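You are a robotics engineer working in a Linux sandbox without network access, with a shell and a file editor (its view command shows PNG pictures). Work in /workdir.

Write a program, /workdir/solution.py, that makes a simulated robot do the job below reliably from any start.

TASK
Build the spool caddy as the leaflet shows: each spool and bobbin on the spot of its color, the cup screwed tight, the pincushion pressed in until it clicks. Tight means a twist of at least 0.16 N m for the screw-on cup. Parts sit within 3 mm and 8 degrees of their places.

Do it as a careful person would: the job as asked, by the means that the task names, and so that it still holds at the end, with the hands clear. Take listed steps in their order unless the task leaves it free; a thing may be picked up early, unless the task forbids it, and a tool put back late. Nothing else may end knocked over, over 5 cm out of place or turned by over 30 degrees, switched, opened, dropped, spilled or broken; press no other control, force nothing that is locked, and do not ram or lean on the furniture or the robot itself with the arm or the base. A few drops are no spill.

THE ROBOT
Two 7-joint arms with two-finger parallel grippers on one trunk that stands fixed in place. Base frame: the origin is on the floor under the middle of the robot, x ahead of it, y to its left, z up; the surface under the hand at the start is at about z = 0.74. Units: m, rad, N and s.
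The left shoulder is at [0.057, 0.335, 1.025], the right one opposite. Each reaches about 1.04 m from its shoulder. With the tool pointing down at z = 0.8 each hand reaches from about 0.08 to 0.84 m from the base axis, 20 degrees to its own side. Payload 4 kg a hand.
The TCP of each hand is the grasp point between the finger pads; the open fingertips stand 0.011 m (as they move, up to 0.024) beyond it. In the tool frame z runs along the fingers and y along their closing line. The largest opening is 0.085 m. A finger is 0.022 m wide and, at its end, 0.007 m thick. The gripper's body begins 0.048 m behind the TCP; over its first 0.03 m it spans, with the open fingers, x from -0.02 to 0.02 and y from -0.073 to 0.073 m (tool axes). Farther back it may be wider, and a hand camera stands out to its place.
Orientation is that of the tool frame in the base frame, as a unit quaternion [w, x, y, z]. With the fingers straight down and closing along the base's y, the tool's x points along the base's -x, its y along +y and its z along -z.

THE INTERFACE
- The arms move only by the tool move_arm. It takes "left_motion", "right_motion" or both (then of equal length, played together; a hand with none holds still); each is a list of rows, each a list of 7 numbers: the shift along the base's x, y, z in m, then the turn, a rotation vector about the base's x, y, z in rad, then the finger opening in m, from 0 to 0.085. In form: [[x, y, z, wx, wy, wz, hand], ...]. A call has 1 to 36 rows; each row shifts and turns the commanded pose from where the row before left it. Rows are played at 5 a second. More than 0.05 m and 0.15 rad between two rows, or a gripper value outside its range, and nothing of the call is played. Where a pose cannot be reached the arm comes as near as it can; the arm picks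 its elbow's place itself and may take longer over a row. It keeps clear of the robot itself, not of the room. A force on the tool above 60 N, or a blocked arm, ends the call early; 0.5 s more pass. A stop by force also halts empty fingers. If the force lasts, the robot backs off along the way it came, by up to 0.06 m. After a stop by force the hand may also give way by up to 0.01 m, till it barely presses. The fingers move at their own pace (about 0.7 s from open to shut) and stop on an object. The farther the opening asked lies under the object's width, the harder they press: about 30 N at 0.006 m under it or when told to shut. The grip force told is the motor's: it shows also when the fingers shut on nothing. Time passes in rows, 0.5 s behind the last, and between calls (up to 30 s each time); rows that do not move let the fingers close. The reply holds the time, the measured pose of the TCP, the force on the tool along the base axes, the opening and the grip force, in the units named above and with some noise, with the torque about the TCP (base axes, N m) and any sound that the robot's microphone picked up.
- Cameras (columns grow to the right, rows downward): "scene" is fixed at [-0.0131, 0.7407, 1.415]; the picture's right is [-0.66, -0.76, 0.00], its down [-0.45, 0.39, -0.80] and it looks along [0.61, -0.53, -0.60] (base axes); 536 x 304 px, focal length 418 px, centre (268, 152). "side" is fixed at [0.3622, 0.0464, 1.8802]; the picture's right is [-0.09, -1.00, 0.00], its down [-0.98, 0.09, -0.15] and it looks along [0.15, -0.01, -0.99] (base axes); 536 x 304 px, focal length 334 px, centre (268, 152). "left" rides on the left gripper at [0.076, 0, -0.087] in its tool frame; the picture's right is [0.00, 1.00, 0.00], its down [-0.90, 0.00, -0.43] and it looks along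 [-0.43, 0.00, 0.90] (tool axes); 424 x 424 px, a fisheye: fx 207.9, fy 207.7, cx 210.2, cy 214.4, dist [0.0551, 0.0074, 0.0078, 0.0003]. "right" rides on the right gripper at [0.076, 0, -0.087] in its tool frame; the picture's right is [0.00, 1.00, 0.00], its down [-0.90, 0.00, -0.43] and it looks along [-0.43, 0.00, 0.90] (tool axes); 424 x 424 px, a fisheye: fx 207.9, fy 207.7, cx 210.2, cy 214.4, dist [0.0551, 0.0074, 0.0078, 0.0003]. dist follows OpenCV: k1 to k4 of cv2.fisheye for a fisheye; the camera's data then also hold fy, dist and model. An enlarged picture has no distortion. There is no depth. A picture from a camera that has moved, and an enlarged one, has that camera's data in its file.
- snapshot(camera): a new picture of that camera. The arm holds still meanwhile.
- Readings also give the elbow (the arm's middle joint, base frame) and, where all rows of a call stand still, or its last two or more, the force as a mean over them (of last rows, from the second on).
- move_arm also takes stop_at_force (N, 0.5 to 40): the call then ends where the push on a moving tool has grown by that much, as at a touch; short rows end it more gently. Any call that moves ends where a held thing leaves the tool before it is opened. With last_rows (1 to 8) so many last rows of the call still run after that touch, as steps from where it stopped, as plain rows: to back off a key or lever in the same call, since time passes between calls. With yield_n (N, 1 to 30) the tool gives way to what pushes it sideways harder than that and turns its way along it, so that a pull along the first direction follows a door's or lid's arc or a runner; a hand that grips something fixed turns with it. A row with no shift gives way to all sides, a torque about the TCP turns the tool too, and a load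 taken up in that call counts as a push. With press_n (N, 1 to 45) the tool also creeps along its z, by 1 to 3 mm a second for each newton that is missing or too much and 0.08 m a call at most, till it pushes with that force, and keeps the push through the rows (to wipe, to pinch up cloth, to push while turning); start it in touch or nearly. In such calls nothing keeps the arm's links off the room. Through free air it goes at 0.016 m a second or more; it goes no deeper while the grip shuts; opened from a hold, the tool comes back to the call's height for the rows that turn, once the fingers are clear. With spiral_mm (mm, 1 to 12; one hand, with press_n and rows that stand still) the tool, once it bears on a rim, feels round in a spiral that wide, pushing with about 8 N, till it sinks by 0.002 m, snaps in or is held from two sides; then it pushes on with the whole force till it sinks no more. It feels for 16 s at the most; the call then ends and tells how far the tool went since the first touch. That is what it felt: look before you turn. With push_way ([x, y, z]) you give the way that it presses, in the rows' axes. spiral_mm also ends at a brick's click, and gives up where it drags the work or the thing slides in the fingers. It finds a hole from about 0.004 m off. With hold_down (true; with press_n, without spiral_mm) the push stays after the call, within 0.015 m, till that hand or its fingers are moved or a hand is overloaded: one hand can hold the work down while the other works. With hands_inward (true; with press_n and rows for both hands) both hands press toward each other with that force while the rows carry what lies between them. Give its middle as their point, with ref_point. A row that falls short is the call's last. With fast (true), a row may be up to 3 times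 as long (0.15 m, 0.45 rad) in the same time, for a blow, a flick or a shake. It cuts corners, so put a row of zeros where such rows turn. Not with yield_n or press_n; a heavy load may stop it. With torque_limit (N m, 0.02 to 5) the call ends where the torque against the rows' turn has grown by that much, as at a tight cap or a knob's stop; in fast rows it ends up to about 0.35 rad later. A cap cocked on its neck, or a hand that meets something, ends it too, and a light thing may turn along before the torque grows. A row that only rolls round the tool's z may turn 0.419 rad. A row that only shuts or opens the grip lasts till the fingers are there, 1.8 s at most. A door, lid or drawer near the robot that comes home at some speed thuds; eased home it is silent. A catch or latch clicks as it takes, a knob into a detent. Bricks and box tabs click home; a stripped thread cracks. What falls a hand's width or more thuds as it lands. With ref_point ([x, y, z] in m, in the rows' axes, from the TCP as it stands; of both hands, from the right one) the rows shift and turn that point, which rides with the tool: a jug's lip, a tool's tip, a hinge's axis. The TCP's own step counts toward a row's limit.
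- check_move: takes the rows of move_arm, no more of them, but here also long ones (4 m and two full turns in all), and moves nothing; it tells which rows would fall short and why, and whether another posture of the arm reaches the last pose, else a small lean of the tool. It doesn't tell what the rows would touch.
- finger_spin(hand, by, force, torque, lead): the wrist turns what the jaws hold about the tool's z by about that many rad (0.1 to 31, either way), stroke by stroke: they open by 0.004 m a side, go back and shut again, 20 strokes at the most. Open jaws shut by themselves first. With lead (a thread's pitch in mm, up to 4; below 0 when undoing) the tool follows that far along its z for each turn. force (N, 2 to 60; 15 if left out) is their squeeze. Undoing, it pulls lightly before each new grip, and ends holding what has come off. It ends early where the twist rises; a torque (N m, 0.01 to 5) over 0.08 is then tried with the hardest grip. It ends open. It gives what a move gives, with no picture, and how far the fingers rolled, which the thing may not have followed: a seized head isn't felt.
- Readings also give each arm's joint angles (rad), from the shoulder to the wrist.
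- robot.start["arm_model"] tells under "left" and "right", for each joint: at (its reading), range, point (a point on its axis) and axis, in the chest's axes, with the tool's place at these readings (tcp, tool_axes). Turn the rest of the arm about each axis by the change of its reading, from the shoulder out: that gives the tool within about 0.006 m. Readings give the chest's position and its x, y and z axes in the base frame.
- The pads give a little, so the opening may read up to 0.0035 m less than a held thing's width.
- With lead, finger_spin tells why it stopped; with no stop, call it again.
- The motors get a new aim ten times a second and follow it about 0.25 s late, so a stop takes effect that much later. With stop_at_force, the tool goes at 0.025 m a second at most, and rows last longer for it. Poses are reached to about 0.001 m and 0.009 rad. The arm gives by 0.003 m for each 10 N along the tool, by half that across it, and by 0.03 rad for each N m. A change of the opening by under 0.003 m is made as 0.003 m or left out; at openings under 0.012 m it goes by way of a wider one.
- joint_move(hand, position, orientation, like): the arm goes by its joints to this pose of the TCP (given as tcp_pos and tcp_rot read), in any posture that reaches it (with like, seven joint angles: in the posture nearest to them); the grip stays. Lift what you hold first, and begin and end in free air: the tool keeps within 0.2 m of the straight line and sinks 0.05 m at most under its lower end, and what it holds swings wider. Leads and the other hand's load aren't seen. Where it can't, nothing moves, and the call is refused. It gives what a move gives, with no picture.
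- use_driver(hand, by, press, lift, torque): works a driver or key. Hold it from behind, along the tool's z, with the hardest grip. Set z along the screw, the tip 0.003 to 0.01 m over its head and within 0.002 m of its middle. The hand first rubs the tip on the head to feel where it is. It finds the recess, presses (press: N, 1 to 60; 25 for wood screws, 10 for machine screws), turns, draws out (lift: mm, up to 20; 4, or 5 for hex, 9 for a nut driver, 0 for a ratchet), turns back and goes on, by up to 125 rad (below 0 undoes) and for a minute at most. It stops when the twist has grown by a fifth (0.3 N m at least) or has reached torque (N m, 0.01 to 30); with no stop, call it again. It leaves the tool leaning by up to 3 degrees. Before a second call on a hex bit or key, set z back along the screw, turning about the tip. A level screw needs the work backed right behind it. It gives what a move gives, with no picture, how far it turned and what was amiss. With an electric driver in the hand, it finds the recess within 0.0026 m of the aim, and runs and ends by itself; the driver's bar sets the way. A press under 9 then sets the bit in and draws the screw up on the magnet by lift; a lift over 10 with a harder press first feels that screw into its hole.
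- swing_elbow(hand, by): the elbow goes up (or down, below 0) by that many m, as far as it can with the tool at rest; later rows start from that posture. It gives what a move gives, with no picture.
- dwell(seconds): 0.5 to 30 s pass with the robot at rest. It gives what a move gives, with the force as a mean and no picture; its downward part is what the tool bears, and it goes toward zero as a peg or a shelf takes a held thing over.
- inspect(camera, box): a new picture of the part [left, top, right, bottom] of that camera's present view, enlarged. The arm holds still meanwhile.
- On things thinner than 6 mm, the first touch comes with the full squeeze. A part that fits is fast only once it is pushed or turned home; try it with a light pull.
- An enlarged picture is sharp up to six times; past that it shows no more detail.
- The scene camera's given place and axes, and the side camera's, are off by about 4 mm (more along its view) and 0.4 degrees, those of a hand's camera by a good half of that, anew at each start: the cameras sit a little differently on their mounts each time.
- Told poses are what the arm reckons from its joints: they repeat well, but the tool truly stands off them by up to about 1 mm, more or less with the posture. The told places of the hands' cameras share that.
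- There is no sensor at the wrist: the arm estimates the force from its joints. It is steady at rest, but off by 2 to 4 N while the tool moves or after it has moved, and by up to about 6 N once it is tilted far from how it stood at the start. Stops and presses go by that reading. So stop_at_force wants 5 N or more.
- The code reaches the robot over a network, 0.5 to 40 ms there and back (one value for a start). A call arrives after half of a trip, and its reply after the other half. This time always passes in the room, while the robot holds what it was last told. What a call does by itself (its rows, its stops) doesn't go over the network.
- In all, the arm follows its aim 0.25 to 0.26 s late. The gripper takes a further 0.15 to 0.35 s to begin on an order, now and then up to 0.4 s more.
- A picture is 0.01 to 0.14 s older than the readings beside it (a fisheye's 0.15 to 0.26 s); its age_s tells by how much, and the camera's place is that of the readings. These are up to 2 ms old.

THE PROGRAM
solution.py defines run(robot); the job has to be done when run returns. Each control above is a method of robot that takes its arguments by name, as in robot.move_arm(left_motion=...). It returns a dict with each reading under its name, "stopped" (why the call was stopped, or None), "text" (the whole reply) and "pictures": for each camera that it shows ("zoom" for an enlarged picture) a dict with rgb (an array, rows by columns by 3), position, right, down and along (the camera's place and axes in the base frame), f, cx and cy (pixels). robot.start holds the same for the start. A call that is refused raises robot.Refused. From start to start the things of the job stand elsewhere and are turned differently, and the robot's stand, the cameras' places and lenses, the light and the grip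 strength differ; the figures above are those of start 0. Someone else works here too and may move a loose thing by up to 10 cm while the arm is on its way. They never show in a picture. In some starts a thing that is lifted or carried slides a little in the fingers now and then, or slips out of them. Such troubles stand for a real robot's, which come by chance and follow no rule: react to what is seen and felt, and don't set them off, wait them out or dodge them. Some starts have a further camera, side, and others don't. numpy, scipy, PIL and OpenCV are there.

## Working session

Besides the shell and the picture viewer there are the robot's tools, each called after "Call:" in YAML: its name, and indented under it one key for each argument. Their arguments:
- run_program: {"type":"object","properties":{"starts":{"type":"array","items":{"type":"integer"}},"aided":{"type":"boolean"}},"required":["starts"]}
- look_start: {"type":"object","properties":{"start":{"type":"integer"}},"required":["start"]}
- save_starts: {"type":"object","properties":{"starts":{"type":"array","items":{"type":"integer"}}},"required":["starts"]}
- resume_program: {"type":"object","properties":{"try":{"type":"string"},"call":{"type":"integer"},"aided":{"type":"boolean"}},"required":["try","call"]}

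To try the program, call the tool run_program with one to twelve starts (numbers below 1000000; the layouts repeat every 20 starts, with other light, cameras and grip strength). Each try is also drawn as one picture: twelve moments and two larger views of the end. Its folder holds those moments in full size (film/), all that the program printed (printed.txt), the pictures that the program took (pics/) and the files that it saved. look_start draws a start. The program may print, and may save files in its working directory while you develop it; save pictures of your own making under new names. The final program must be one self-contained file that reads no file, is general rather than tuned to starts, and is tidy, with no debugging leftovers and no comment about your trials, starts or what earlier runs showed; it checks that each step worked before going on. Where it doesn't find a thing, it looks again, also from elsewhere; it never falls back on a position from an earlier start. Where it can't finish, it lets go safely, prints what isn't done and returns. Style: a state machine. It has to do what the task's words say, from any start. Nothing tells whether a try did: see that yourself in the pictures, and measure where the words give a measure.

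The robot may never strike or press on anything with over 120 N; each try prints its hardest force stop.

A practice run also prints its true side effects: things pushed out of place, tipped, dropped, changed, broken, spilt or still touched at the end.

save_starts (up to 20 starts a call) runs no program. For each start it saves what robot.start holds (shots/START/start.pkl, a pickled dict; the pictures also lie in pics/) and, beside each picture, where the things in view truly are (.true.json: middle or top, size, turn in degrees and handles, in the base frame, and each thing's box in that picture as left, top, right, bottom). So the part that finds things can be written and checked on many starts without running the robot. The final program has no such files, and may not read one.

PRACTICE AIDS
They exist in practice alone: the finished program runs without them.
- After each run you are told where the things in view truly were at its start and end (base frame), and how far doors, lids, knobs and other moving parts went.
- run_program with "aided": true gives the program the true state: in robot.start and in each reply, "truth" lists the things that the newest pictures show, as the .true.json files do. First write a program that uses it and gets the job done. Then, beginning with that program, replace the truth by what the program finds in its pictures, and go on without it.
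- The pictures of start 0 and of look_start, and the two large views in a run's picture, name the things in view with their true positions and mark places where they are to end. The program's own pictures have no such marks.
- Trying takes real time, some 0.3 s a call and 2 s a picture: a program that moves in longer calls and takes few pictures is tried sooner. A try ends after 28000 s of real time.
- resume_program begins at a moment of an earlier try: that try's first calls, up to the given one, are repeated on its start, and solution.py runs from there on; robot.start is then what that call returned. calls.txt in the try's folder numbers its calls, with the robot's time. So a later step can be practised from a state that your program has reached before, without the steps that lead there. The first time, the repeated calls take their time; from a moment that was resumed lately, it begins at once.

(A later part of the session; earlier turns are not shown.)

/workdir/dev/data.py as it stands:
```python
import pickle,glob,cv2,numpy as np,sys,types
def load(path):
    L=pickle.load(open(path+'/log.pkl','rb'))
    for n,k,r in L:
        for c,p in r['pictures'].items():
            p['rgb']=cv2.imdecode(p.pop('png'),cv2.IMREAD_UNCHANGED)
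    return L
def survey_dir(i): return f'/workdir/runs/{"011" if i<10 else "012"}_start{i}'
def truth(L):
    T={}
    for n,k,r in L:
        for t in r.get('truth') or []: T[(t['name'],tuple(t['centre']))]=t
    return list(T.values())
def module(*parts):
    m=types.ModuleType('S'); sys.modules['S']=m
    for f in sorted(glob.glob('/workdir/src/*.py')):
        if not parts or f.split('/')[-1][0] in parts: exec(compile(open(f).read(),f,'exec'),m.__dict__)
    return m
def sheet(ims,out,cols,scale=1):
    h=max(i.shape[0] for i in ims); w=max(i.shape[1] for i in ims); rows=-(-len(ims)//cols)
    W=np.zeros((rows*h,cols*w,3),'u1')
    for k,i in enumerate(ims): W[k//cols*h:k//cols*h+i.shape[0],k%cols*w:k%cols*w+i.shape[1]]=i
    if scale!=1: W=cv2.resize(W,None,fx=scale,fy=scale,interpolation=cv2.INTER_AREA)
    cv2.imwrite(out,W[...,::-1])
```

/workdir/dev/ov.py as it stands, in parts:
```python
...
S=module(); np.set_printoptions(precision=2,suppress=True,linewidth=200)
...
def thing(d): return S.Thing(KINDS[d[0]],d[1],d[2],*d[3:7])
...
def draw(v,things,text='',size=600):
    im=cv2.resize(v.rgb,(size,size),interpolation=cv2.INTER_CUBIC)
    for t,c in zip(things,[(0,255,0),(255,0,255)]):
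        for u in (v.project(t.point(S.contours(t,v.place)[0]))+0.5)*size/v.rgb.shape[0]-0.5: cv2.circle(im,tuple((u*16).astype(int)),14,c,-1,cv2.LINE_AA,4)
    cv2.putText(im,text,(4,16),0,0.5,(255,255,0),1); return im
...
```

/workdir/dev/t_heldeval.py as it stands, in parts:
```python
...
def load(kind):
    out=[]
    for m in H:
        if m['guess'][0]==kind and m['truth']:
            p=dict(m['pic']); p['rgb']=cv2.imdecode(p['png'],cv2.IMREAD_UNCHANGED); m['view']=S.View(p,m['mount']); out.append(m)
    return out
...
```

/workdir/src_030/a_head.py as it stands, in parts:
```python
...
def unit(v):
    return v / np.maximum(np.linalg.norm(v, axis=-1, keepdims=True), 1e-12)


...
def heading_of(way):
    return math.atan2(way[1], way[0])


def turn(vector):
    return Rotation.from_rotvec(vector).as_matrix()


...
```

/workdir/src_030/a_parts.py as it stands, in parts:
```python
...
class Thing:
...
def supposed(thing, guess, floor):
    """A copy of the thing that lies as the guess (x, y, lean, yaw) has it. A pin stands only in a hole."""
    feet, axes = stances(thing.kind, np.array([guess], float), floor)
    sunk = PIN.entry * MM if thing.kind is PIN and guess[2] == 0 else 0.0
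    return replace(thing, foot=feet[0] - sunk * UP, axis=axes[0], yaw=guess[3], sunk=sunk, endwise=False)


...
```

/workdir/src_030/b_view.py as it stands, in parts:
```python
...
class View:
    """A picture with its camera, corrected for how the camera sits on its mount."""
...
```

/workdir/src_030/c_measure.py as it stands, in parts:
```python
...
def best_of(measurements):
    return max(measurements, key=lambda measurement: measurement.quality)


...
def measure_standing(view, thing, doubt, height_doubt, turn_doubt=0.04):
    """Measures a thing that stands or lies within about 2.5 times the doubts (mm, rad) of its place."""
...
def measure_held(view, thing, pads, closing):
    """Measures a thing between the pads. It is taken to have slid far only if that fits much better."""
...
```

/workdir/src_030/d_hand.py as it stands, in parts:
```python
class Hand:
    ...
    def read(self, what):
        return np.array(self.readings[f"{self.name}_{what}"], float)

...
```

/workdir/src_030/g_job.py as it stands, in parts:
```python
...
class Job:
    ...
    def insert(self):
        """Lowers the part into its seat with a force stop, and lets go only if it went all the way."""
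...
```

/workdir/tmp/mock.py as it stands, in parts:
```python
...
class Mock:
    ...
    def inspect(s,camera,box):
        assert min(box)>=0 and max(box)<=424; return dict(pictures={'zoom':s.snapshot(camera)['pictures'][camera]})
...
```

```bash
cd /workdir; sed -n 1,45p runs/032_start1007/log.txt | cut -c1-260
```

```text
== survey None left
  #1 move_arm l n=28  t=6.2 p[0.4802, 0.45, 1.0794] F[-0.4, 0.2, -0.6] Tz-0.04 op0.0853 g0.0 q[2.09, -0.3, 2.2, 1.53, 0.23, 1.32, 0.1]  
  #2 move_arm r n=28  t=12.3 p[0.4802, -0.4501, 1.0801] F[-1.0, -0.1, 1.7] Tz-0.13 op0.0853 g0.1 q[-0.18, 0.22, 0.17, 1.51, -0.08, 1.3, 0.36]  
  #3 move_arm r n=3  t=13.4 p[0.4803, -0.45, 1.0802] F[-1.0, -0.1, 1.8] Tz-0.13 op0.0853 g0.2 q[-0.18, 0.22, 0.17, 1.51, -0.08, 1.3, 0.36]  
  #4 snapshot {'camera': 'right'}
  #5 move_arm r n=11  t=16.2 p[0.5196, -0.0991, 1.0795] F[-1.3, -1.8, -0.2] Tz0.07 op0.0853 g0.1 q[0.49, 0.3, -0.09, 1.43, 0.2, 1.16, -0.63]  
  #6 snapshot {'camera': 'right'}
  #7 move_arm r n=11  t=19.0 p[0.72, -0.3802, 1.0804] F[-0.2, -1.6, -0.2] Tz-0.04 op0.0853 g0.0 q[-0.1, 0.66, -0.03, 0.85, -0.01, 1.34, 0.09]  
  #8 snapshot {'camera': 'right'}
  #9 move_arm r n=9  t=21.4 p[0.4801, -0.4501, 1.0803] F[-0.3, -2.6, -0.5] Tz-0.04 op0.0853 g0.2 q[-0.32, 0.22, -0.01, 1.51, -0.04, 1.3, 0.32]  
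  #10 move_arm l n=3  t=22.5 p[0.4801, 0.4502, 1.0806] F[-0.8, -0.9, -0.9] Tz-0.14 op0.0853 g0.1 q[2.09, -0.3, 2.2, 1.53, 0.23, 1.32, 0.1]  
  #11 snapshot {'camera': 'left'}
  #12 move_arm l n=11  t=25.3 p[0.5202, 0.0993, 1.0798] F[0.0, 0.1, 0.5] Tz-0.15 op0.0853 g0.0 q[2.98, -0.44, 2.1, 1.46, 0.62, 1.28, -0.93]  
  #13 snapshot {'camera': 'left'}
  #14 move_arm l n=11  t=28.1 p[0.7195, 0.3804, 1.08] F[0.1, 2.4, -1.2] Tz-0.19 op0.0853 g0.1 q[2.65, -0.8, 2.12, 0.88, 0.73, 1.44, -0.23]  
  #15 snapshot {'camera': 'left'}
   map [('leaflet', [0.862, 0.025]), ('base', [0.714, 0.081]), ('rack', [0.71, 0.362]), ('red spool', [0.729, 0.492]), ('yellow spool', [0.665, 0.497]), ('green spool', [0.577, -0.0]), ('blue spool', [0.869, 0.437]), ('purple spool', [0.51, 0.457]), ('column',
== calibrate None left
  #16 move_arm l n=21  t=40.2 p[0.6265, 0.1324, 1.0423] F[-1.7, 0.1, -0.3] Tz-0.03 op0.0853 g0.1 q[3.06, -1.06, 1.57, 0.8, 1.17, 1.91, 1.05]  
!! calibrate (table): the left arm fell short of its pose
== recover None left
  #17 move_arm l n=2  t=41.1 p[0.6266, 0.1327, 1.0424] F[-2.2, -0.7, -0.4] Tz-0.15 op0.0853 g0.0 q[3.06, -1.04, 1.61, 0.8, 1.14, 1.9, 1.06]  
  #18 move_arm l n=2  t=41.9 p[0.6271, 0.1338, 1.0444] F[-0.9, -0.1, -0.7] Tz-0.06 op0.0853 g0.1 q[3.06, -1.05, 1.57, 0.79, 1.17, 1.92, 1.06]  
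  #19 joint_move l n=0 {'position': [0.4802, 0.45, 1.0794], 'orientation': [0.0, 0.998, 0.002, 0.058], 'like': [2.094, -0.3, 2.204, 1.529, 0.232, 1.318, 0.096]} t=45.5 p[0.4803, 0.45, 1.0794] F[1.3, 0.9, 0.1] Tz-0.06 op0.0853 g0.0 q[2.04, -0.34, 2.1, 1.52, 0.2
== recover None left
  #20 move_arm l n=2  t=46.4 p[0.4801, 0.4498, 1.0794] F[0.1, 1.5, -0.2] Tz-0.25 op0.0853 g0.1 q[2.04, -0.33, 2.1, 1.53, 0.29, 1.33, 0.04]  
== survey None left
  #21 move_arm r n=3  t=47.5 p[0.48, -0.45, 1.0802] F[-0.7, 0.0, 0.2] Tz-0.02 op0.0853 g0.1 q[-0.32, 0.22, -0.01, 1.51, -0.04, 1.3, 0.32]  
  #22 snapshot {'camera': 'right'}
  #23 move_arm r n=11  t=50.3 p[0.5194, -0.1001, 1.0796] F[-0.3, -1.5, 0.5] Tz0.13 op0.0853 g0.0 q[0.39, 0.31, -0.23, 1.43, 0.26, 1.17, -0.68]  
  #24 snapshot {'camera': 'right'}
  #25 move_arm r n=11  t=53.1 p[0.7202, -0.3807, 1.0799] F[-1.4, -0.5, 0.3] Tz0.09 op0.0853 g0.1 q[-0.16, 0.67, -0.16, 0.85, 0.09, 1.33, 0.04]  
  #26 snapshot {'camera': 'right'}
  #27 move_arm r n=9  t=55.5 p[0.48, -0.4497, 1.0798] F[-0.7, -0.6, 0.6] Tz-0.19 op0.0853 g0.0 q[-0.43, 0.22, -0.15, 1.51, -0.0, 1.3, 0.28]  
  #28 move_arm l n=3  t=56.7 p[0.48, 0.4499, 1.0795] F[0.9, 0.0, -1.8] Tz-0.14 op0.0853 g0.0 q[2.03, -0.32, 2.09, 1.54, 0.28, 1.32, 0.05]  
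  #29 snapshot {'camera': 'left'}
  #30 move_arm l n=11  t=59.5 p[0.5198, 0.0999, 1.0796] F[1.8, 2.2, -0.8] Tz-0.18 op0.0853 g0.1 q[2.97, -0.44, 2.08, 1.46, 0.64, 1.28, -0.94]  
  #31 snapshot {'camera': 'left'}
  #32 move_arm l n=11  t=62.2 p[0.7195, 0.3805, 1.0797] F[-1.1, 0.2, 0.8] Tz-0.08 op0.0853 g0.1 q[2.65, -0.79, 2.12, 0.89, 0.74, 1.43, -0.24]  
  #33 snapshot {'camera': 'left'}
   map [('leaflet', [0.863, 0.024]), ('base', [0.713, 0.08]), ('rack', [0.71, 0.362]), ('red spool', [0.731, 0.493]), ('yellow spool', [0.665, 0.497]), ('green spool', [0.577, 0.003]), ('blue spool', [0.868, 0.435]), ('purple spool', [0.51, 0.459]), ('column',
== calibrate None left
  #34 move_arm l n=22  t=74.7 p[0.6222, 0.1241, 1.0412] F[0.0, 1.7, -0.8] Tz-0.04 op0.0853 g0.1 q[3.06, -1.06, 1.54, 0.84, 1.19, 1.91, 1.08]  
  #35 inspect {'camera': 'left', 'box': [98, 97, 218, 217]}
    M base q=0.97 d=[-3.2, 2.8, 1.9] at=[0.7103, 0.0833, 0.7419] ax=[0.0, 0.0, 1.0] dyaw=-0.029
```

```bash
cd /workdir && n=$(grep -n "== approach cup" runs/032_start1008/log.txt | head -1 | cut -d: -f1); sed -n "$n,\$p" runs/032_start1008/log.txt | grep -v "move_arm" | grep -v "snapshot\|inspect" | cut -c1-170 | head -70
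```

```text
== approach cup right
    M cup q=0.91 d=[2.0, -0.3, -0.4] at=[0.693, -0.3, 0.7396] ax=[0.0, 0.0, 1.0] dyaw=0.000
== grip cup right
!! grip (cup): the right arm stopped in row 6 (right hand): the held thing left the tool
== recover cup right load z=0.8091 tilt=-0.00
== choose cup right
== seek cup right
    S cup 0.87 [0.673, -0.229, 0.7, 1.518]
    M cup q=0.52 d=[3.6, 0.7, 0.0] at=[0.6764, -0.2283, 0.74] ax=[0.0, 0.0, 1.0] dyaw=0.000
    M cup q=0.52 d=[3.8, 2.9, -0.2] at=[0.6858, -0.2363, 0.7478] ax=[-0.413, 0.49, 0.768] dyaw=-0.033
    M cup q=0.50 d=[3.8, 0.5, -0.3] at=[0.6868, -0.2193, 0.7477] ax=[-0.47, -0.429, 0.772] dyaw=0.006
    M cup q=0.52 d=[3.4, -0.2, -0.9] at=[0.6821, -0.2168, 0.7471] ax=[-0.252, -0.547, 0.799] dyaw=0.013
    M cup q=0.51 d=[3.2, 0.6, -0.0] at=[0.6767, -0.2147, 0.7479] ax=[0.032, -0.64, 0.767] dyaw=0.102
    M cup q=0.56 d=[4.5, -0.0, -1.3] at=[0.6727, -0.2161, 0.7466] ax=[0.243, -0.503, 0.83] dyaw=0.100
    M cup q=0.60 d=[5.3, 2.2, -1.0] at=[0.6689, -0.2165, 0.747] ax=[0.398, -0.432, 0.809] dyaw=0.011
    M cup q=0.51 d=[4.0, 3.9, -0.5] at=[0.6644, -0.2191, 0.7474] ax=[0.554, -0.268, 0.788] dyaw=-0.006
    M cup q=0.53 d=[5.7, 0.6, -1.3] at=[0.6656, -0.2329, 0.7466] ax=[0.53, 0.209, 0.822] dyaw=0.033
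    M cup q=0.55 d=[5.8, 3.4, -1.2] at=[0.6727, -0.238, 0.7467] ax=[0.238, 0.515, 0.824] dyaw=0.011
    M cup q=0.50 d=[9.2, 4.7, -0.5] at=[0.6892, -0.2444, 0.7639] ax=[-0.524, 0.851, 0.027] dyaw=0.208
    M cup q=0.55 d=[5.0, 3.4, -1.8] at=[0.6921, -0.2415, 0.7626] ax=[-0.676, 0.732, 0.085] dyaw=0.012
    M cup q=0.53 d=[3.7, 1.8, -0.2] at=[0.6979, -0.2283, 0.7641] ax=[-0.991, 0.132, 0.011] dyaw=-0.080
    M cup q=0.52 d=[3.7, 1.9, 1.4] at=[0.6966, -0.22, 0.7657] ax=[-0.917, -0.394, -0.065] dyaw=0.067
    M cup q=0.53 d=[4.5, 2.2, 0.5] at=[0.6865, -0.2076, 0.7648] ax=[-0.401, -0.916, -0.025] dyaw=0.032
    M cup q=0.70 d=[-1.9, 2.7, 0.0] at=[0.671, -0.2263, 0.7687] ax=[-0.002, -0.032, -0.999] dyaw=-0.105
    M cup q=0.74 d=[0.1, -0.3, -0.0] at=[0.671, -0.2267, 0.7687] ax=[-0.001, -0.017, -1.0] dyaw=-0.016
   FOUND cup [0.671, -0.227, 0.747] [-0.0, -0.02, -1.0] False
== choose cup right
== check deck right
    M deck q=0.73 d=[-0.0, 0.4, -0.1] at=[0.5977, 0.0052, 0.8473] ax=[0.0, 0.0, 1.0] dyaw=0.004
== choose deck right
== check red bobbin right
    M red bobbin q=0.86 d=[0.5, 0.7, -0.6] at=[0.5745, -0.0201, 0.8527] ax=[0.0, 0.0, 1.0] dyaw=0.000
== choose red bobbin right
== check yellow bobbin left
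    M yellow bobbin q=0.79 d=[-1.2, -1.5, -0.2] at=[0.6135, -0.0272, 0.8532] ax=[0.0, 0.0, 1.0] dyaw=0.000
== choose yellow bobbin left
== check green bobbin right
    M green bobbin q=0.83 d=[-0.0, 0.3, -0.2] at=[0.6319, 0.0117, 0.8532] ax=[0.0, 0.0, 1.0] dyaw=0.000
== choose green bobbin right
== check blue bobbin left
    M blue bobbin q=0.80 d=[-1.0, -1.5, -0.2] at=[0.6009, 0.0378, 0.8532] ax=[0.0, 0.0, 1.0] dyaw=0.000
== choose blue bobbin left
== check purple bobbin left
    M purple bobbin q=0.83 d=[-0.6, -1.6, 0.0] at=[0.5656, 0.0178, 0.8534] ax=[0.0, 0.0, 1.0] dyaw=0.000
== choose purple bobbin left
   plan cup right [0.671, -0.233, 0.764, -1.632, -0.6] lean 3.12  
== approach cup right
    M cup q=0.70 d=[-1.2, -0.7, 0.1] at=[0.6698, -0.2274, 0.7688] ax=[0.001, 0.014, -1.0] dyaw=0.000
== grip cup right
== aim cup right load z=0.8390 tilt=2.56
== set_down cup right load z=0.8390 tilt=2.56
== choose cup right
== seek cup right
    S cup 0.93 [0.394, 0.1, 0.0, -0.08]
    M cup q=0.92 d=[-0.1, 1.6, -0.2] at=[0.3943, 0.1013, 0.7398] ax=[0.0, 0.0, 1.0] dyaw=0.000
    M cup q=0.74 d=[1.1, 2.5, -0.4] at=[0.3819, 0.1033, 0.7475] ax=[0.623, -0.061, 0.78] dyaw=-0.018
    M cup q=0.66 d=[2.8, 2.7, -1.7] at=[0.3841, 0.0982, 0.7463] ax=[0.508, 0.176, 0.843] dyaw=0.018
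    M cup q=0.68 d=[1.5, 2.4, -0.2] at=[0.3855, 0.0932, 0.7477] ax=[0.471, 0.412, 0.78] dyaw=0.013
    M cup q=0.71 d=[0.6, 1.9, 0.3] at=[0.3888, 0.0894, 0.7482] ax=[0.298, 0.6, 0.743] dyaw=0.012
    M cup q=0.68 d=[1.2, 2.8, -0.5] at=[0.3946, 0.0888, 0.7474] ax=[0.028, 0.625, 0.78] dyaw=0.034
    M cup q=0.61 d=[0.9, 1.5, 0.3] at=[0.3995, 0.0882, 0.7482] ax=[-0.189, 0.637, 0.747] dyaw=-0.025
    M cup q=0.62 d=[2.0, 1.1, 1.1] at=[0.4054, 0.0904, 0.749] ax=[-0.458, 0.527, 0.716] dyaw=0.010
    M cup q=0.60 d=[-1.5, 1.7, -1.2] at=[0.4052, 0.0952, 0.7468] ax=[-0.486, 0.324, 0.812] dyaw=-0.109
    M cup q=0.57 d=[1.5, 1.8, 0.2] at=[0.4096, 0.1004, 0.7481] ax=[-0.652, 0.064, 0.755] dyaw=-0.018
    M cup q=0.54 d=[-0.1, 2.0, -0.1] at=[0.4074, 0.1059, 0.7479] ax=[-0.61, -0.215, 0.763] dyaw=0.026
    M cup q=0.59 d=[-0.6, 1.0, -0.3] at=[0.4043, 0.1096, 0.7477] ax=[-0.484, -0.395, 0.78] dyaw=-0.021
    M cup q=0.58 d=[0.4, 2.9, -0.1] at=[0.4012, 0.1148, 0.7479] ax=[-0.29, -0.574, 0.766] dyaw=0.005
    M cup q=0.54 d=[-0.5, 0.1, -0.2] at=[0.3951, 0.1136, 0.7477] ax=[-0.067, -0.626, 0.777] dyaw=-0.026
    M cup q=0.56 d=[-0.3, 3.5, 0.2] at=[0.3899, 0.1163, 0.7481] ax=[0.235, -0.618, 0.75] dyaw=0.052
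    M cup q=0.57 d=[1.5, 1.3, 0.0] at=[0.3871, 0.1115, 0.748] ax=[0.409, -0.493, 0.768] dyaw=-0.013
```

```bash
cd /workdir && cat dev/ov.py; sed -n 1,200p src/b_view.py | grep -n "class View" -A48; for r in runs/03*/log.txt runs/02[89]*/log.txt; do echo -n "$(basename $(dirname $r)) "; grep -m2 move_arm $r | sed -E 's/.*move_arm (.).* q(\[[^]]*\]).*/\1\2/' | tr '\n' ' '; echo; done | cut -c1-130
```

```text
# overlays of logged measurements: ov.py kinds runs... 
import sys,pickle; sys.path.insert(0,'/workdir/dev')
from data import *
S=module(); np.set_printoptions(precision=2,suppress=True,linewidth=200)
KINDS={k.name:k for k in vars(S).values() if isinstance(k,S.Kind)}
def thing(d): return S.Thing(KINDS[d[0]],d[1],d[2],*d[3:7])
def meas(run):
    run='/workdir/runs/'+run; L=pickle.load(open(run+'/log.pkl','rb')); out=[]
    for m in pickle.load(open(run+'/meas.pkl','rb')):
        p=dict(L[m['call']][2]['pictures']['zoom']); p['rgb']=cv2.imdecode(p['png'],cv2.IMREAD_UNCHANGED)
        m['view']=S.View(p,m['mount']); m['run']=run[-12:]; m['reading']=[r for n,k,r in L[:m['call']] if 'left_tcp_pos' in r][-1]; out.append(m)
    return out
def draw(v,things,text='',size=600):
    im=cv2.resize(v.rgb,(size,size),interpolation=cv2.INTER_CUBIC)
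    for t,c in zip(things,[(0,255,0),(255,0,255)]):
        for u in (v.project(t.point(S.contours(t,v.place)[0]))+0.5)*size/v.rgb.shape[0]-0.5: cv2.circle(im,tuple((u*16).astype(int)),14,c,-1,cv2.LINE_AA,4)
    cv2.putText(im,text,(4,16),0,0.5,(255,255,0),1); return im
def again(m): return getattr(S,m['fn'])(m['view'],thing(m['guess']),*m['args'])
if __name__=='__main__':
    ims=[]
    for run in sys.argv[3:]:
        ms=[m for m in meas(run) if m['guess'][0] in sys.argv[1].split(',')][:int(sys.argv[2])]
        for m in ms:
            r=again(m); ims.append(draw(m['view'],[r.thing],f"{m['run']} #{m['call']} {m['state']} q{r.quality:.2f} {(r.thing.foot-m['guess'][2])*1000}",480))
    sheet(ims,'/workdir/tmp/a.png',4)
6:class View:
7-    """A picture with its camera, corrected for how the camera sits on its mount."""
8-
9-    def __init__(self, picture, mount):
10-        self.picture, self.rgb = picture, picture["rgb"]
11-        self.told_axes, self.told_place = camera_axes(picture), np.array(picture["position"], float)
12-        self.centre = np.array([picture["cx"], picture["cy"]]) - 0.5
13-        self.focal = np.array([picture["f"], picture.get("fy", picture["f"])])
14-        self.fisheye = picture.get("model") == "fisheye"
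15-        self.remount(mount)
16-
17-    def remount(self, mount):
18-        self.place = self.told_place + self.told_axes @ mount[:3]
19-        self.axes = self.told_axes @ turn(mount[3:])
20-        return self
21-
22-    def lens_radius(self, angle):
23-        return angle * np.polyval([*self.picture["dist"][::-1], 1], angle ** 2)
24-
25-    def project(self, points):
26-        seen = (points - self.place) @ self.axes
27-        if not self.fisheye:
28-            return self.centre + self.focal * seen[..., :2] / seen[..., 2:]
29-        off = np.maximum(np.hypot(seen[..., :1], seen[..., 1:2]), 1e-9)
30-        radius = self.lens_radius(np.arctan2(off, seen[..., 2:]))
31-        return self.centre + self.focal * seen[..., :2] * radius / off
32-
33-
030_start234 l[-0.45, 0.22, -0.19, 1.5, 0.01, 1.3, 0.27] r[-0.48, 0.22, -0.22, 1.5, 0.02, 1.3, 0.26] 
030_start235 l[-0.29, 0.22, 0.02, 1.5, -0.04, 1.31, 0.32] r[-0.79, 0.28, -0.65, 1.49, 0.16, 1.31, 0.14] 
030_start237 l[-0.14, 0.21, 0.21, 1.52, -0.09, 1.3, 0.36] r[-0.1, 0.22, 0.27, 1.52, -0.1, 1.31, 0.38] 
030_start241 l[-0.29, 0.22, 0.03, 1.51, -0.04, 1.3, 0.33] r[-0.14, 0.22, 0.21, 1.51, -0.09, 1.31, 0.37] 
030_start253 l[-0.26, 0.22, 0.06, 1.51, -0.06, 1.31, 0.33] r[-0.72, 0.26, -0.56, 1.49, 0.13, 1.31, 0.16] 
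030_start258 l[0.17, 0.23, 0.62, 1.52, -0.2, 1.32, 0.47] r[-0.67, 0.25, -0.47, 1.5, 0.09, 1.3, 0.19] 
032_start1007 l[2.09, -0.3, 2.2, 1.53, 0.23, 1.32, 0.1] r[-0.18, 0.22, 0.17, 1.51, -0.08, 1.3, 0.36] 
032_start1008 l[-0.34, 0.22, -0.04, 1.51, -0.03, 1.3, 0.3] r[-0.3, 0.22, 0.01, 1.51, -0.04, 1.3, 0.31] 
028_start220 l[-0.86, 0.01, -0.45, 1.77, -0.1, 1.13, 0.43] r[-0.48, 0.0, -0.08, 1.78, -0.11, 1.13, 0.44] 
028_start221 l[-0.75, 0.01, -0.36, 1.76, -0.09, 1.14, 0.43] r[-0.39, 0.0, 0.02, 1.78, -0.1, 1.13, 0.44] 
028_start222 l[-0.29, -0.0, 0.11, 1.78, -0.1, 1.13, 0.44] r[-0.32, -0.0, 0.08, 1.79, -0.11, 1.13, 0.44] 
028_start223 l[-0.32, -0.0, 0.08, 1.78, -0.1, 1.13, 0.43] r[-0.61, 0.01, -0.2, 1.78, -0.11, 1.13, 0.44] 
028_start224 l[-0.63, 0.01, -0.22, 1.78, -0.11, 1.13, 0.44] r[-0.22, -0.0, 0.18, 1.78, -0.11, 1.13, 0.44] 
028_start225 l[-0.63, 0.01, -0.24, 1.77, -0.1, 1.13, 0.43] r[-0.47, 0.0, -0.06, 1.78, -0.11, 1.13, 0.44] 
028_start226 l[-0.33, -0.0, 0.08, 1.78, -0.11, 1.13, 0.44] r[-0.64, 0.01, -0.24, 1.78, -0.11, 1.13, 0.44] 
028_start227 l[-0.41, 0.0, -0.01, 1.78, -0.1, 1.13, 0.44] r[-0.5, 0.0, -0.09, 1.78, -0.11, 1.13, 0.44] 
028_start228 l[-0.42, 0.0, -0.02, 1.78, -0.11, 1.13, 0.44] r[-0.32, -0.0, 0.09, 1.78, -0.11, 1.13, 0.44] 
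028_start229 l[-0.4, 0.0, 0.01, 1.78, -0.11, 1.14, 0.45] r[-0.6, 0.0, -0.2, 1.78, -0.1, 1.13, 0.44] 
029_start230 l[-0.36, 0.0, 0.04, 1.78, -0.1, 1.14, 0.44] r[-0.56, 0.01, -0.16, 1.77, -0.1, 1.14, 0.44] 
029_start231 l[0.16, -0.02, 0.56, 1.79, -0.1, 1.13, 0.43] r[-0.16, -0.01, 0.25, 1.79, -0.1, 1.13, 0.43] 
029_start232 l[-0.53, 0.01, -0.13, 1.78, -0.1, 1.13, 0.43] r[-1.03, 0.02, -0.64, 1.76, -0.09, 1.13, 0.43] 
029_start233 l[-0.12, -0.01, 0.28, 1.79, -0.11, 1.13, 0.44] r[-1.02, 0.02, -0.62, 1.76, -0.09, 1.14, 0.43] 
029_start234 l[-0.61, 0.01, -0.21, 1.77, -0.1, 1.13, 0.43] r[-0.64, 0.01, -0.24, 1.77, -0.1, 1.13, 0.44] 
029_start235 l[-0.39, -0.0, 0.01, 1.78, -0.11, 1.13, 0.44] r[-1.05, 0.02, -0.66, 1.76, -0.09, 1.13, 0.42] 
029_start236 l[-0.37, -0.0, 0.03, 1.78, -0.1, 1.13, 0.43] r[-0.73, 0.01, -0.33, 1.77, -0.1, 1.13, 0.43] 
029_start237 l[-0.27, -0.0, 0.14, 1.78, -0.1, 1.13, 0.44] r[-0.04, -0.01, 0.36, 1.79, -0.11, 1.13, 0.44] 
029_start238 l[-0.22, -0.0, 0.19, 1.78, -0.11, 1.14, 0.45] r[-0.83, 0.01, -0.43, 1.77, -0.1, 1.13, 0.43] 
029_start239 l[-0.34, 0.0, 0.07, 1.78, -0.1, 1.13, 0.43] r[-0.68, 0.01, -0.28, 1.77, -0.1, 1.13, 0.43] 
```

```bash
cd /workdir && cat > dev/c1008.py <<'E'
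import sys,json; sys.path.insert(0,'/workdir/dev')
from ov import *
mount=pickle.load(open('runs/032_start1008/maps.pkl','rb'))['mounts']['right']
def view(a):
    d=json.load(open(f'runs/031_start1008/pics/{a}.json')); d['rgb']=cv2.imread(f'runs/031_start1008/pics/{a}.png')[...,::-1].copy(); return S.View(d,mount)
def ray(v,px): return S.unit(v.axes@np.array([*((px-v.centre)/v.focal),1]))
ims=[]
for a in ('439_zoom','460_zoom'):
    v=view(a); n=v.rgb.shape[0]; r=ray(v,np.array([n/2,n/2])); p=v.place+r*(0.76-v.place[2])/r[2]
    out=[]
    for lean in (0.5,0.7,0.9,1.1,1.3,1.57):
        best=S.best_of(S.measure_standing(v,S.supposed(S.Thing(S.CUP),(p[0],p[1],lean,y),S.bare_table),5,0.4,0.1) for y in np.arange(16)*np.pi/8)
        out.append(best); t=best.thing; print(a,lean,'q%.2f'%best.quality,'lean %.2f'%t.lean,'head %.2f'%S.heading_of(t.axis),t.foot*1000,'bottom',round(t.bottom,4))
    b=S.best_of(out); ims.append(draw(v,[b.thing],a,450))
v=view('467_zoom'); n=v.rgb.shape[0]
ax=v.told_axes; z=0.9*ax[:,2]-0.43*ax[:,1]
tcp=np.array([0.598,-0.011,0.972]); out=[]
for tl in np.arange(-0.2,1.0,0.1):
  for dz in (-0.02,-0.01,0,0.01):
    axis=S.turn(tl*np.array([0.9886,0.151,0]))@S.UP
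    t=S.Thing(S.CUP,foot=tcp+0.012*z-0.02*axis+dz*S.UP,axis=axis)
    try: m=S.measure_held(v,t,t.middle,ax[:,0])
    except S.Trouble: continue
    out.append(m)
out.sort(key=lambda m:-m.quality)
for m in out[:5]: print('held q%.2f'%m.quality,'lean %.2f'%m.thing.lean,m.thing.axis,m.thing.foot*1000)
ims.append(draw(v,[out[0].thing],'467',450)); sheet(ims,'/workdir/tmp/a.png',3)
E
python3 dev/c1008.py
```

```text
439_zoom 0.5 q0.49 lean 0.50 head -1.57 [ 689.77 -269.54  745.95] bottom 0.7401
439_zoom 0.7 q0.53 lean 0.72 head 2.36 [ 705.07 -287.44  748.14] bottom 0.74
439_zoom 0.9 q0.65 lean 0.97 head 1.69 [ 690.8  -295.32  750.79] bottom 0.7394
439_zoom 1.1 q0.75 lean 0.97 head 1.71 [ 691.89 -295.05  752.47] bottom 0.7411
439_zoom 1.3 q0.54 lean 1.29 head 1.93 [ 703.44 -299.84  759.02] bottom 0.74
439_zoom 1.57 q0.65 lean 1.55 head 1.92 [ 695.8  -294.79  764.11] bottom 0.7402
460_zoom 0.5 q0.50 lean 0.50 head 1.57 [ 688.65 -287.86  745.79] bottom 0.7399
460_zoom 0.7 q0.57 lean 0.69 head -1.18 [ 683.28 -263.72  747.76] bottom 0.74
460_zoom 0.9 q0.75 lean 0.95 head 1.70 [ 691.15 -294.9   750.43] bottom 0.7398
460_zoom 1.1 q0.55 lean 1.02 head 1.70 [ 691.39 -296.44  753.19] bottom 0.7406
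460_zoom 1.3 q0.49 lean 1.42 head -1.69 [ 691.24 -257.34  761.9 ] bottom 0.7401
460_zoom 1.57 q0.52 lean 1.56 head -1.61 [ 689.83 -256.17  764.  ] bottom 0.7398
held q0.68 lean 0.51 [ 0.07 -0.48  0.87] [595.17   9.45 938.58]
held q0.65 lean 0.70 [ 0.1  -0.64  0.77] [594.96  10.9  941.18]
held q0.63 lean 0.20 [-0.03  0.2   0.98] [596.81  -5.11 926.32]
held q0.62 lean 0.31 [ 0.05 -0.3   0.95] [595.42   5.25 947.35]
held q0.62 lean 0.10 [-0.02  0.1   0.99] [597.36  -0.66 924.81]
```

View /workdir/tmp/a.png

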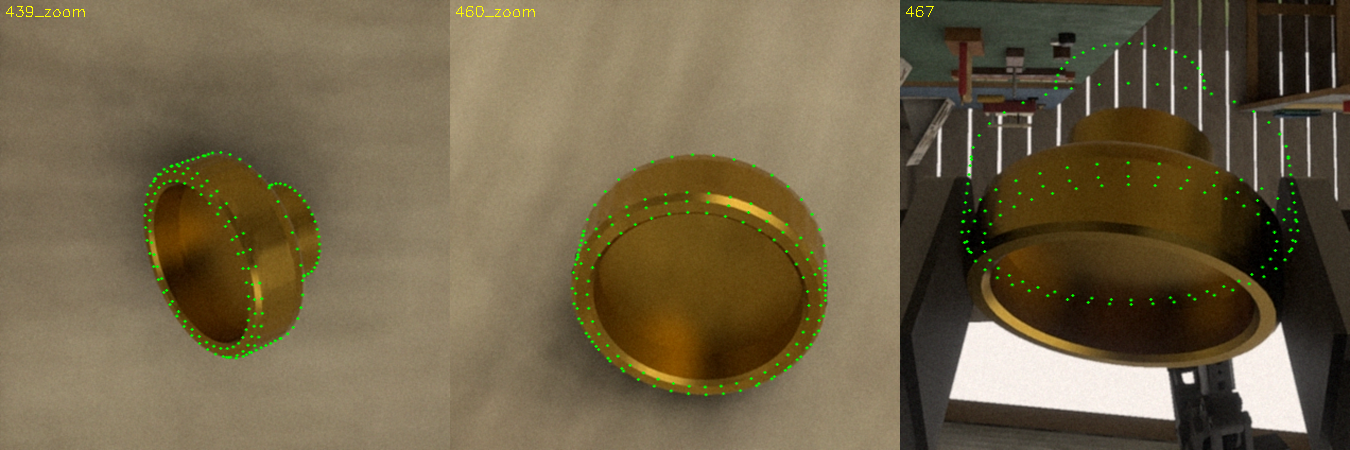

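```bash
cd /workdir; grep -h "FOUND \(cup\|pincushion\|deck\)" runs/0*/log.txt | awk '{print $2,$6,$7,$8}' | tr -d '[],' | awk '{printf "%s %.2f\n",$1,atan2(sqrt($2*$2+$3*$3),$4)}' | sort | uniq -c | tr '\n' ';'; echo; python3 - <<'E'
import glob,re,collections,numpy as np
C=collections.defaultdict(list)
for f in glob.glob('/workdir/runs/02[89]*/log.txt')+glob.glob('/workdir/runs/03*/log.txt'):
    L=open(f).read().split('\n')
    for i,l in enumerate(L):
        m=re.match(r'    R (.*) dz=\[(.*)\]',l)
        if m: C[m[1].split()[-1]].append(('force on the tool' in L[i-1],float(m[2].split(',')[2]),f.split('/')[-2]))
for k,v in C.items():
    z=np.array([a[1] for a in v]); print(k,len(v),'no stop',sum(not a[0] for a in v),'dz',np.percentile(z,[0,5,50,95,100]).round(1),[(a[2][-3:],a[1]) for a in v if not a[0]][:6])
E
grep -n "def ways_to_lie" -A22 src/c_find.py
```

```text
      8 cup 0.00;      1 cup 0.70;      1 cup 0.93;      1 cup 0.95;      6 cup 3.12;      7 deck 0.00;      1 deck 0.02;     10 pincushion 0.00;      1 pincushion 1.08;      1 pincushion 1.11;      1 pincushion 1.19;      1 pincushion 1.21;      4 pincushion 1.22;      1 pincushion 1.24;      1 pincushion 1.28;      1 pincushion 1.29;      1 pincushion 1.31;      2 pincushion 1.35;      1 pincushion 1.37;      3 pincushion 1.38;      1 pincushion 1.39;      2 pincushion 1.40;      2 pincushion 1.41;      2 pincushion 1.42;      1 pincushion 3.04;      1 pincushion 3.05;      2 pincushion 3.07;      1 pincushion 3.08;      1 pincushion 3.10;
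pin 136 no stop 133 dz [-3.3 -2.2 -0.8  0.   6. ] [('233', -0.0), ('233', -0.4), ('233', -0.8), ('233', -1.0), ('233', -1.3), ('221', -0.8)]
spool 135 no stop 129 dz [-1.  -0.8 -0.2  0.5  2.2] [('233', -0.2), ('233', 0.1), ('233', -0.0), ('233', 0.1), ('233', -0.1), ('221', 0.0)]
column 27 no stop 26 dz [-1.  -0.8 -0.1  0.4  0.6] [('233', 0.3), ('221', 0.1), ('234', -1.0), ('231', -0.5), ('226', -0.2), ('220', -0.1)]
deck 27 no stop 24 dz [-1.  -0.8 -0.3  0.2  1.2] [('233', -0.6), ('221', -0.1), ('234', -0.7), ('231', -0.3), ('226', -0.0), ('220', -0.0)]
bobbin 135 no stop 134 dz [-2.7 -1.9 -0.8 -0.3  1.2] [('233', -0.5), ('233', -0.7), ('233', 0.1), ('233', -2.2), ('233', -0.7), ('221', -1.9)]
cup 27 no stop 22 dz [7.3 7.3 7.7 8.6 9.3] [('233', 8.7), ('221', 7.3), ('234', 7.9), ('231', 7.9), ('226', 7.7), ('220', 8.2)]
pincushion 27 no stop 23 dz [0.6 1.1 2.  2.8 3.6] [('233', 2.6), ('234', 1.9), ('231', 3.6), ('226', 2.0), ('220', 2.0), ('223', 1.3)]
183:def ways_to_lie(thing, guess, floor):
184-    """The thing as the guess has it, and in all other ways in which it may lie there."""
185-    kind = thing.kind
186-    return [replace(supposed(thing, (*guess[:2], lean, guess[3] + i * np.pi / 8), floor), yaw=guess[3])
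187-            for lean in kind.rests for i in range(1 if lean in (0, np.pi) else 8 if kind in TWO_ENDED else 16)]
188-
189-
190-def hull_points(thing):
191-    """Points whose outline is that of the thing."""
192-    kind = thing.kind
193-    if kind is LEAFLET:
194-        return placed(on_leaflet(0.004), thing.foot, thing.yaw)
195-    if kind is RACK:
196-        top = rectangle(0.091, 0.027, 20)
197-        return placed(np.concatenate([top, top + RACK.height * MM * UP]), thing.foot, thing.yaw)
198-    heights = {DECK: (0, DECK_PLATE), ROD: (ROD.profile[0][1] * MM, ROD.height * MM)}.get(kind, (0, kind.height * MM))
199-    return thing.point(np.concatenate([ring(kind.radius * MM + MM, height, 20) for height in heights]))
200-
201-
202-def is_gone(thing, pictures):
203-    """Whether the pictures show bare table where the thing should stand."""
204-    points = hull_points(thing)
205-    inside = points.mean(0) + (points - points.mean(0)) * (0.5 if thing.kind.bulk else 0.8)
```

```bash
cd /workdir && for f in $(grep -l "FOUND cup" runs/0*/log.txt); do grep -H "FOUND cup" $f | awk '{x=$0; gsub(/[][,]/,""); l=atan2(sqrt($(NF-3)^2+$(NF-2)^2),$(NF-1)); if (l>0.3 && l<3) print x, l}'; done; grep -n "endwise" src/*.py | cut -c1-150; grep -n "parked\|posture\|strained" src/*.py dev/*.py | cut -c1-140
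```

```text
runs/026_start106/log.txt:   FOUND cup [0.44, -0.303, 0.765] [-0.78, 0.24, 0.58] False 0.95292
runs/026_start109/log.txt:   FOUND cup [0.655, -0.126, 0.764] [-0.18, -0.62, 0.76] False 0.704189
runs/026_start109/log.txt:   FOUND cup [0.654, -0.126, 0.764] [0.47, 0.65, 0.6] False 0.928566
src/a_parts.py:82:    endwise: bool = False   # it is taken by its two ends
src/a_parts.py:115:        return (self.kind.height if self.endwise else self.kind.grip_width) * MM
src/a_parts.py:143:        self.sunk, self.endwise = other.sunk, other.endwise
src/a_parts.py:171:    return replace(thing, foot=feet[0] - sunk * UP, axis=axes[0], yaw=guess[3], sunk=sunk, endwise=False)
src/e_plan.py:75:    spot = thing.point(kind.tips_at * MM * UP) if kind is PIN and not thing.endwise else thing.middle
src/e_plan.py:192:    bearing, thing = hand.bearing(thing.foot), replace(thing, endwise=False)
src/e_plan.py:200:        takes.append((replace(thing, endwise=True), np.cross(thing.axis, UP)))
src/e_plan.py:215:            left_over = 2 if stance.endwise else abs(tilt - np.clip(tilt, -0.45, 1.1)) * (thing.kind is not PIN)
src/e_plan.py:217:            for goal in [] if stance.endwise else goals:
src/e_plan.py:274:    return puts[np.argmin(costs)] if np.isfinite(costs.min()) and not hand.load.endwise else None
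src/e_plan.py:281:    if load.endwise:
src/f_scene.py:35:        return replace(part, foot=foot - sunk * UP, axis=UP, yaw=self.base.yaw + DECK_TURN, sunk=sunk, endwise=False)
src/d_hand.py:14:        self.strained = False   # it is wound up at the shoulder, or did not get where it was sent
src/d_hand.py:46:        """Room left to the nearest joint limit or singular posture: below 0 a pose is not used."""
src/d_hand.py:110:            self.strained = "blocked" in stopped
src/d_hand.py:112:        self.strained = abs(self.read("joint angles")[0]) > 2.3
src/d_hand.py:119:            self.strained = True
src/d_hand.py:127:    def posture(self):
src/d_hand.py:131:    def unwind(self, posture):
src/d_hand.py:132:        """Goes by its joints from high over the table to a posture that it has had before."""
src/d_hand.py:133:        self.strained = False
src/d_hand.py:134:        self.move(at_height(self.pose, max(self.pose[2], posture["position"][2])))
src/d_hand.py:135:        self.call("joint_move", hand=self.name, **posture)
src/g_job.py:41:        self.tints, self.parked, self.calibrated = {}, {}, False
src/g_job.py:95:        self.parked.setdefault(hand, hand.posture())
src/g_job.py:271:        if self.hand.strained:
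src/g_job.py:539:        if hand.strained and hand in self.parked:
src/g_job.py:540:            hand.unwind(self.parked[hand])
```

```bash
cd /workdir && python3 - <<'E'
import glob,re,numpy as np,pickle
Q=[]
for f in glob.glob('/workdir/runs/030*/log.txt')+glob.glob('/workdir/runs/032_start1008/log.txt'):
    q=np.array([[float(x) for x in m.split(',')] for m in re.findall(r' q\[([^]]*)\]',open(f).read())]); print(f[-18:-8],q[:,0].min(),q[:,0].max(),'q1',q[:,1].min()); Q.append(q)
Q=np.vstack(Q); print(np.histogram(Q[:,0],np.arange(-3.2,3.3,0.4))[0]); print(Q[np.abs(Q[:,0])>1.3][:,:3].round(1).tolist()[:40])
L=pickle.load(open('runs/032_start1007/log.pkl','rb')); s=L[0][2]; print(s['left_joint angles'],s['left_tcp_pos'],s['left_tcp_rot'],s['left_elbow'])
for f in sorted(glob.glob('shots/*/start.pkl'))[:45]:
    s=pickle.load(open(f,'rb')); print(f.split('/')[1],np.round(s['left_joint angles'][:3],1),np.round(s['right_joint angles'][:3],1),end='; ')
E
```

```text
0_start253 -0.99 1.2 q1 0.19
0_start237 -0.42 1.56 q1 0.21
0_start241 -0.57 1.14 q1 0.22
0_start234 -0.74 0.98 q1 0.22
0_start258 -0.94 1.24 q1 0.23
0_start235 -0.94 1.37 q1 0.22
_start1008 -0.89 1.52 q1 0.22
[  0   0   0   0   0  15 141 468 995 631 129  43   0   0   0   0]
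[[1.3, 0.8, 0.4], [1.3, 0.9, 0.4], [1.6, 0.5, 0.6], [1.4, 0.5, 0.6], [1.4, 0.5, 0.6], [1.4, 0.5, 0.6], [1.4, 0.4, 0.6], [1.6, 0.5, 0.6], [1.4, 0.5, 0.6], [1.4, 0.5, 0.6], [1.4, 0.5, 0.6], [1.4, 0.6, 0.6], [1.4, 0.5, 0.6], [1.5, 0.5, 0.5], [1.4, 0.5, 0.6], [1.4, 0.5, 0.5], [1.4, 0.7, 0.5], [1.4, 0.7, 0.5], [1.4, 0.6, 0.5], [1.5, 0.6, 0.5], [1.4, 1.1, 0.8], [1.4, 1.1, 0.8], [1.5, 0.9, 0.8], [1.4, 0.9, 0.7], [1.4, 0.9, 0.7], [1.4, 1.0, 0.7], [1.4, 1.0, 0.7], [1.4, 0.9, 0.7], [1.5, 0.9, 0.8], [1.3, 1.3, 0.0], [1.3, 1.3, 0.0]]
[2.409, -0.744, 1.429, 1.463, 0.749, 1.747, 2.274] [0.4708, 0.271, 1.0885] [-0.001, 0.0, 1.0, 0.0] [0.2748, 0.5099, 1.339]
0 [-0.5  0.4 -0.9] [ 0.   0.4 -0.7]; 1 [0.4 0.6 1. ] [ 0.1  0.4 -0.6]; 10 [-0.1  0.4 -0.4] [-0.5  0.5 -1.2]; 11 [-1.   0.6 -1.7] [ 0.6  0.3 -0.1]; 12 [ 0.1  0.3 -0.5] [-0.8  0.6 -1.5]; 13 [ 0.2  0.3 -0.4] [-0.4  0.6 -0.9]; 14 [-0.2  0.4 -0.6] [-0.5  0.5 -1.1]; 15 [-0.   0.6 -0.6] [-0.4  0.5 -1. ]; 16 [-0.2  0.6 -0.8] [-0.4  0.6 -1.1]; 17 [ 0.2  0.6 -0.5] [-0.7  0.6 -1.3]; 18 [ 0.1  0.6 -0.6] [-0.7  0.7 -1.4]; 19 [-0.1  0.6 -0.8] [-0.7  0.6 -1.4]; 2 [-0.2  0.5 -0.7] [-0.4  0.6 -1.1]; 3 [-0.1  0.5 -0.7] [-0.1  0.6 -0.8]; 4 [-0.6  0.5 -1.2] [-0.1  0.6 -0.7]; 5 [-0.6  0.5 -1.1] [ 0.1  0.6 -0.6]; 6 [ 0.   0.5 -0.6] [-0.6  0.4 -1.3]; 7 [-0.4  0.5 -0.9] [-0.   0.3 -0.7]; 8 [-0.5  0.4 -1. ] [-0.3  0.6 -0.9]; 9 [-0.5  0.7 -1.3] [-0.   0.4 -0.7]; 
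```

Call:
save_starts:
  starts: [2000,2001,2002,2003,2004,2005,2006,2007,2008,2009,2010,2011,2012,2013,2014,2015,2016,2017,2018,2019]

```text
shots/2000: start.pkl, pics/000_scene.true.json, pics/000_right.true.json, pics/000_left.true.json, pics/000_side.true.json
shots/2001: start.pkl, pics/000_scene.true.json, pics/000_right.true.json, pics/000_left.true.json, pics/000_side.true.json
shots/2002: start.pkl, pics/000_scene.true.json, pics/000_right.true.json, pics/000_left.true.json, pics/000_side.true.json
shots/2003: start.pkl, pics/000_scene.true.json, pics/000_right.true.json, pics/000_left.true.json, pics/000_side.true.json
shots/2004: start.pkl, pics/000_scene.true.json, pics/000_right.true.json, pics/000_left.true.json, pics/000_side.true.json
shots/2005: start.pkl, pics/000_scene.true.json, pics/000_right.true.json, pics/000_left.true.json, pics/000_side.true.json
shots/2006: start.pkl, pics/000_scene.true.json, pics/000_right.true.json, pics/000_left.true.json, pics/000_side.true.json
shots/2007: start.pkl, pics/000_scene.true.json, pics/000_right.true.json, pics/000_left.true.json, pics/000_side.true.json
shots/2008: start.pkl, pics/000_scene.true.json, pics/000_right.true.json, pics/000_left.true.json, pics/000_side.true.json
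shots/2009: start.pkl, pics/000_scene.true.json, pics/000_right.true.json, pics/000_left.true.json, pics/000_side.true.json
shots/2010: start.pkl, pics/000_scene.true.json, pics/000_right.true.json, pics/000_left.true.json, pics/000_side.true.json
shots/2011: start.pkl, pics/000_scene.true.json, pics/000_right.true.json, pics/000_left.true.json, pics/000_side.true.json
shots/2012: start.pkl, pics/000_scene.true.json, pics/000_right.true.json, pics/000_left.true.json, pics/000_side.true.json
shots/2013: start.pkl, pics/000_scene.true.json, pics/000_right.true.json, pics/000_left.true.json, pics/000_side.true.json
shots/2014: start.pkl, pics/000_scene.true.json, pics/000_right.true.json, pics/000_left.true.json, pics/000_side.true.json
shots/2015: start.pkl, pics/000_scene.true.json, pics/000_right.true.json, pics/000_left.true.json, pics/000_side.true.json
shots/2016: start.pkl, pics/000_scene.true.json, pics/000_right.true.json, pics/000_left.true.json, pics/000_side.true.json
shots/2017: start.pkl, pics/000_scene.true.json, pics/000_right.true.json, pics/000_left.true.json, pics/000_side.true.json
shots/2018: start.pkl, pics/000_scene.true.json, pics/000_right.true.json, pics/000_left.true.json, pics/000_side.true.json
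shots/2019: start.pkl, pics/000_scene.true.json, pics/000_right.true.json, pics/000_left.true.json, pics/000_side.true.json
```

```bash
cd /workdir && python3 - <<'E'
import sys; sys.path.insert(0,'dev')
from ed import *
import inspect; print(inspect.getsource(sub))
E
```

```text
def sub(path,a,b):
    path='/workdir/src/'+path; s=open(path).read(); assert s.count(a)==1,(path,s.count(a),a); open(path,'w').write(s.replace(a,b,1))
```

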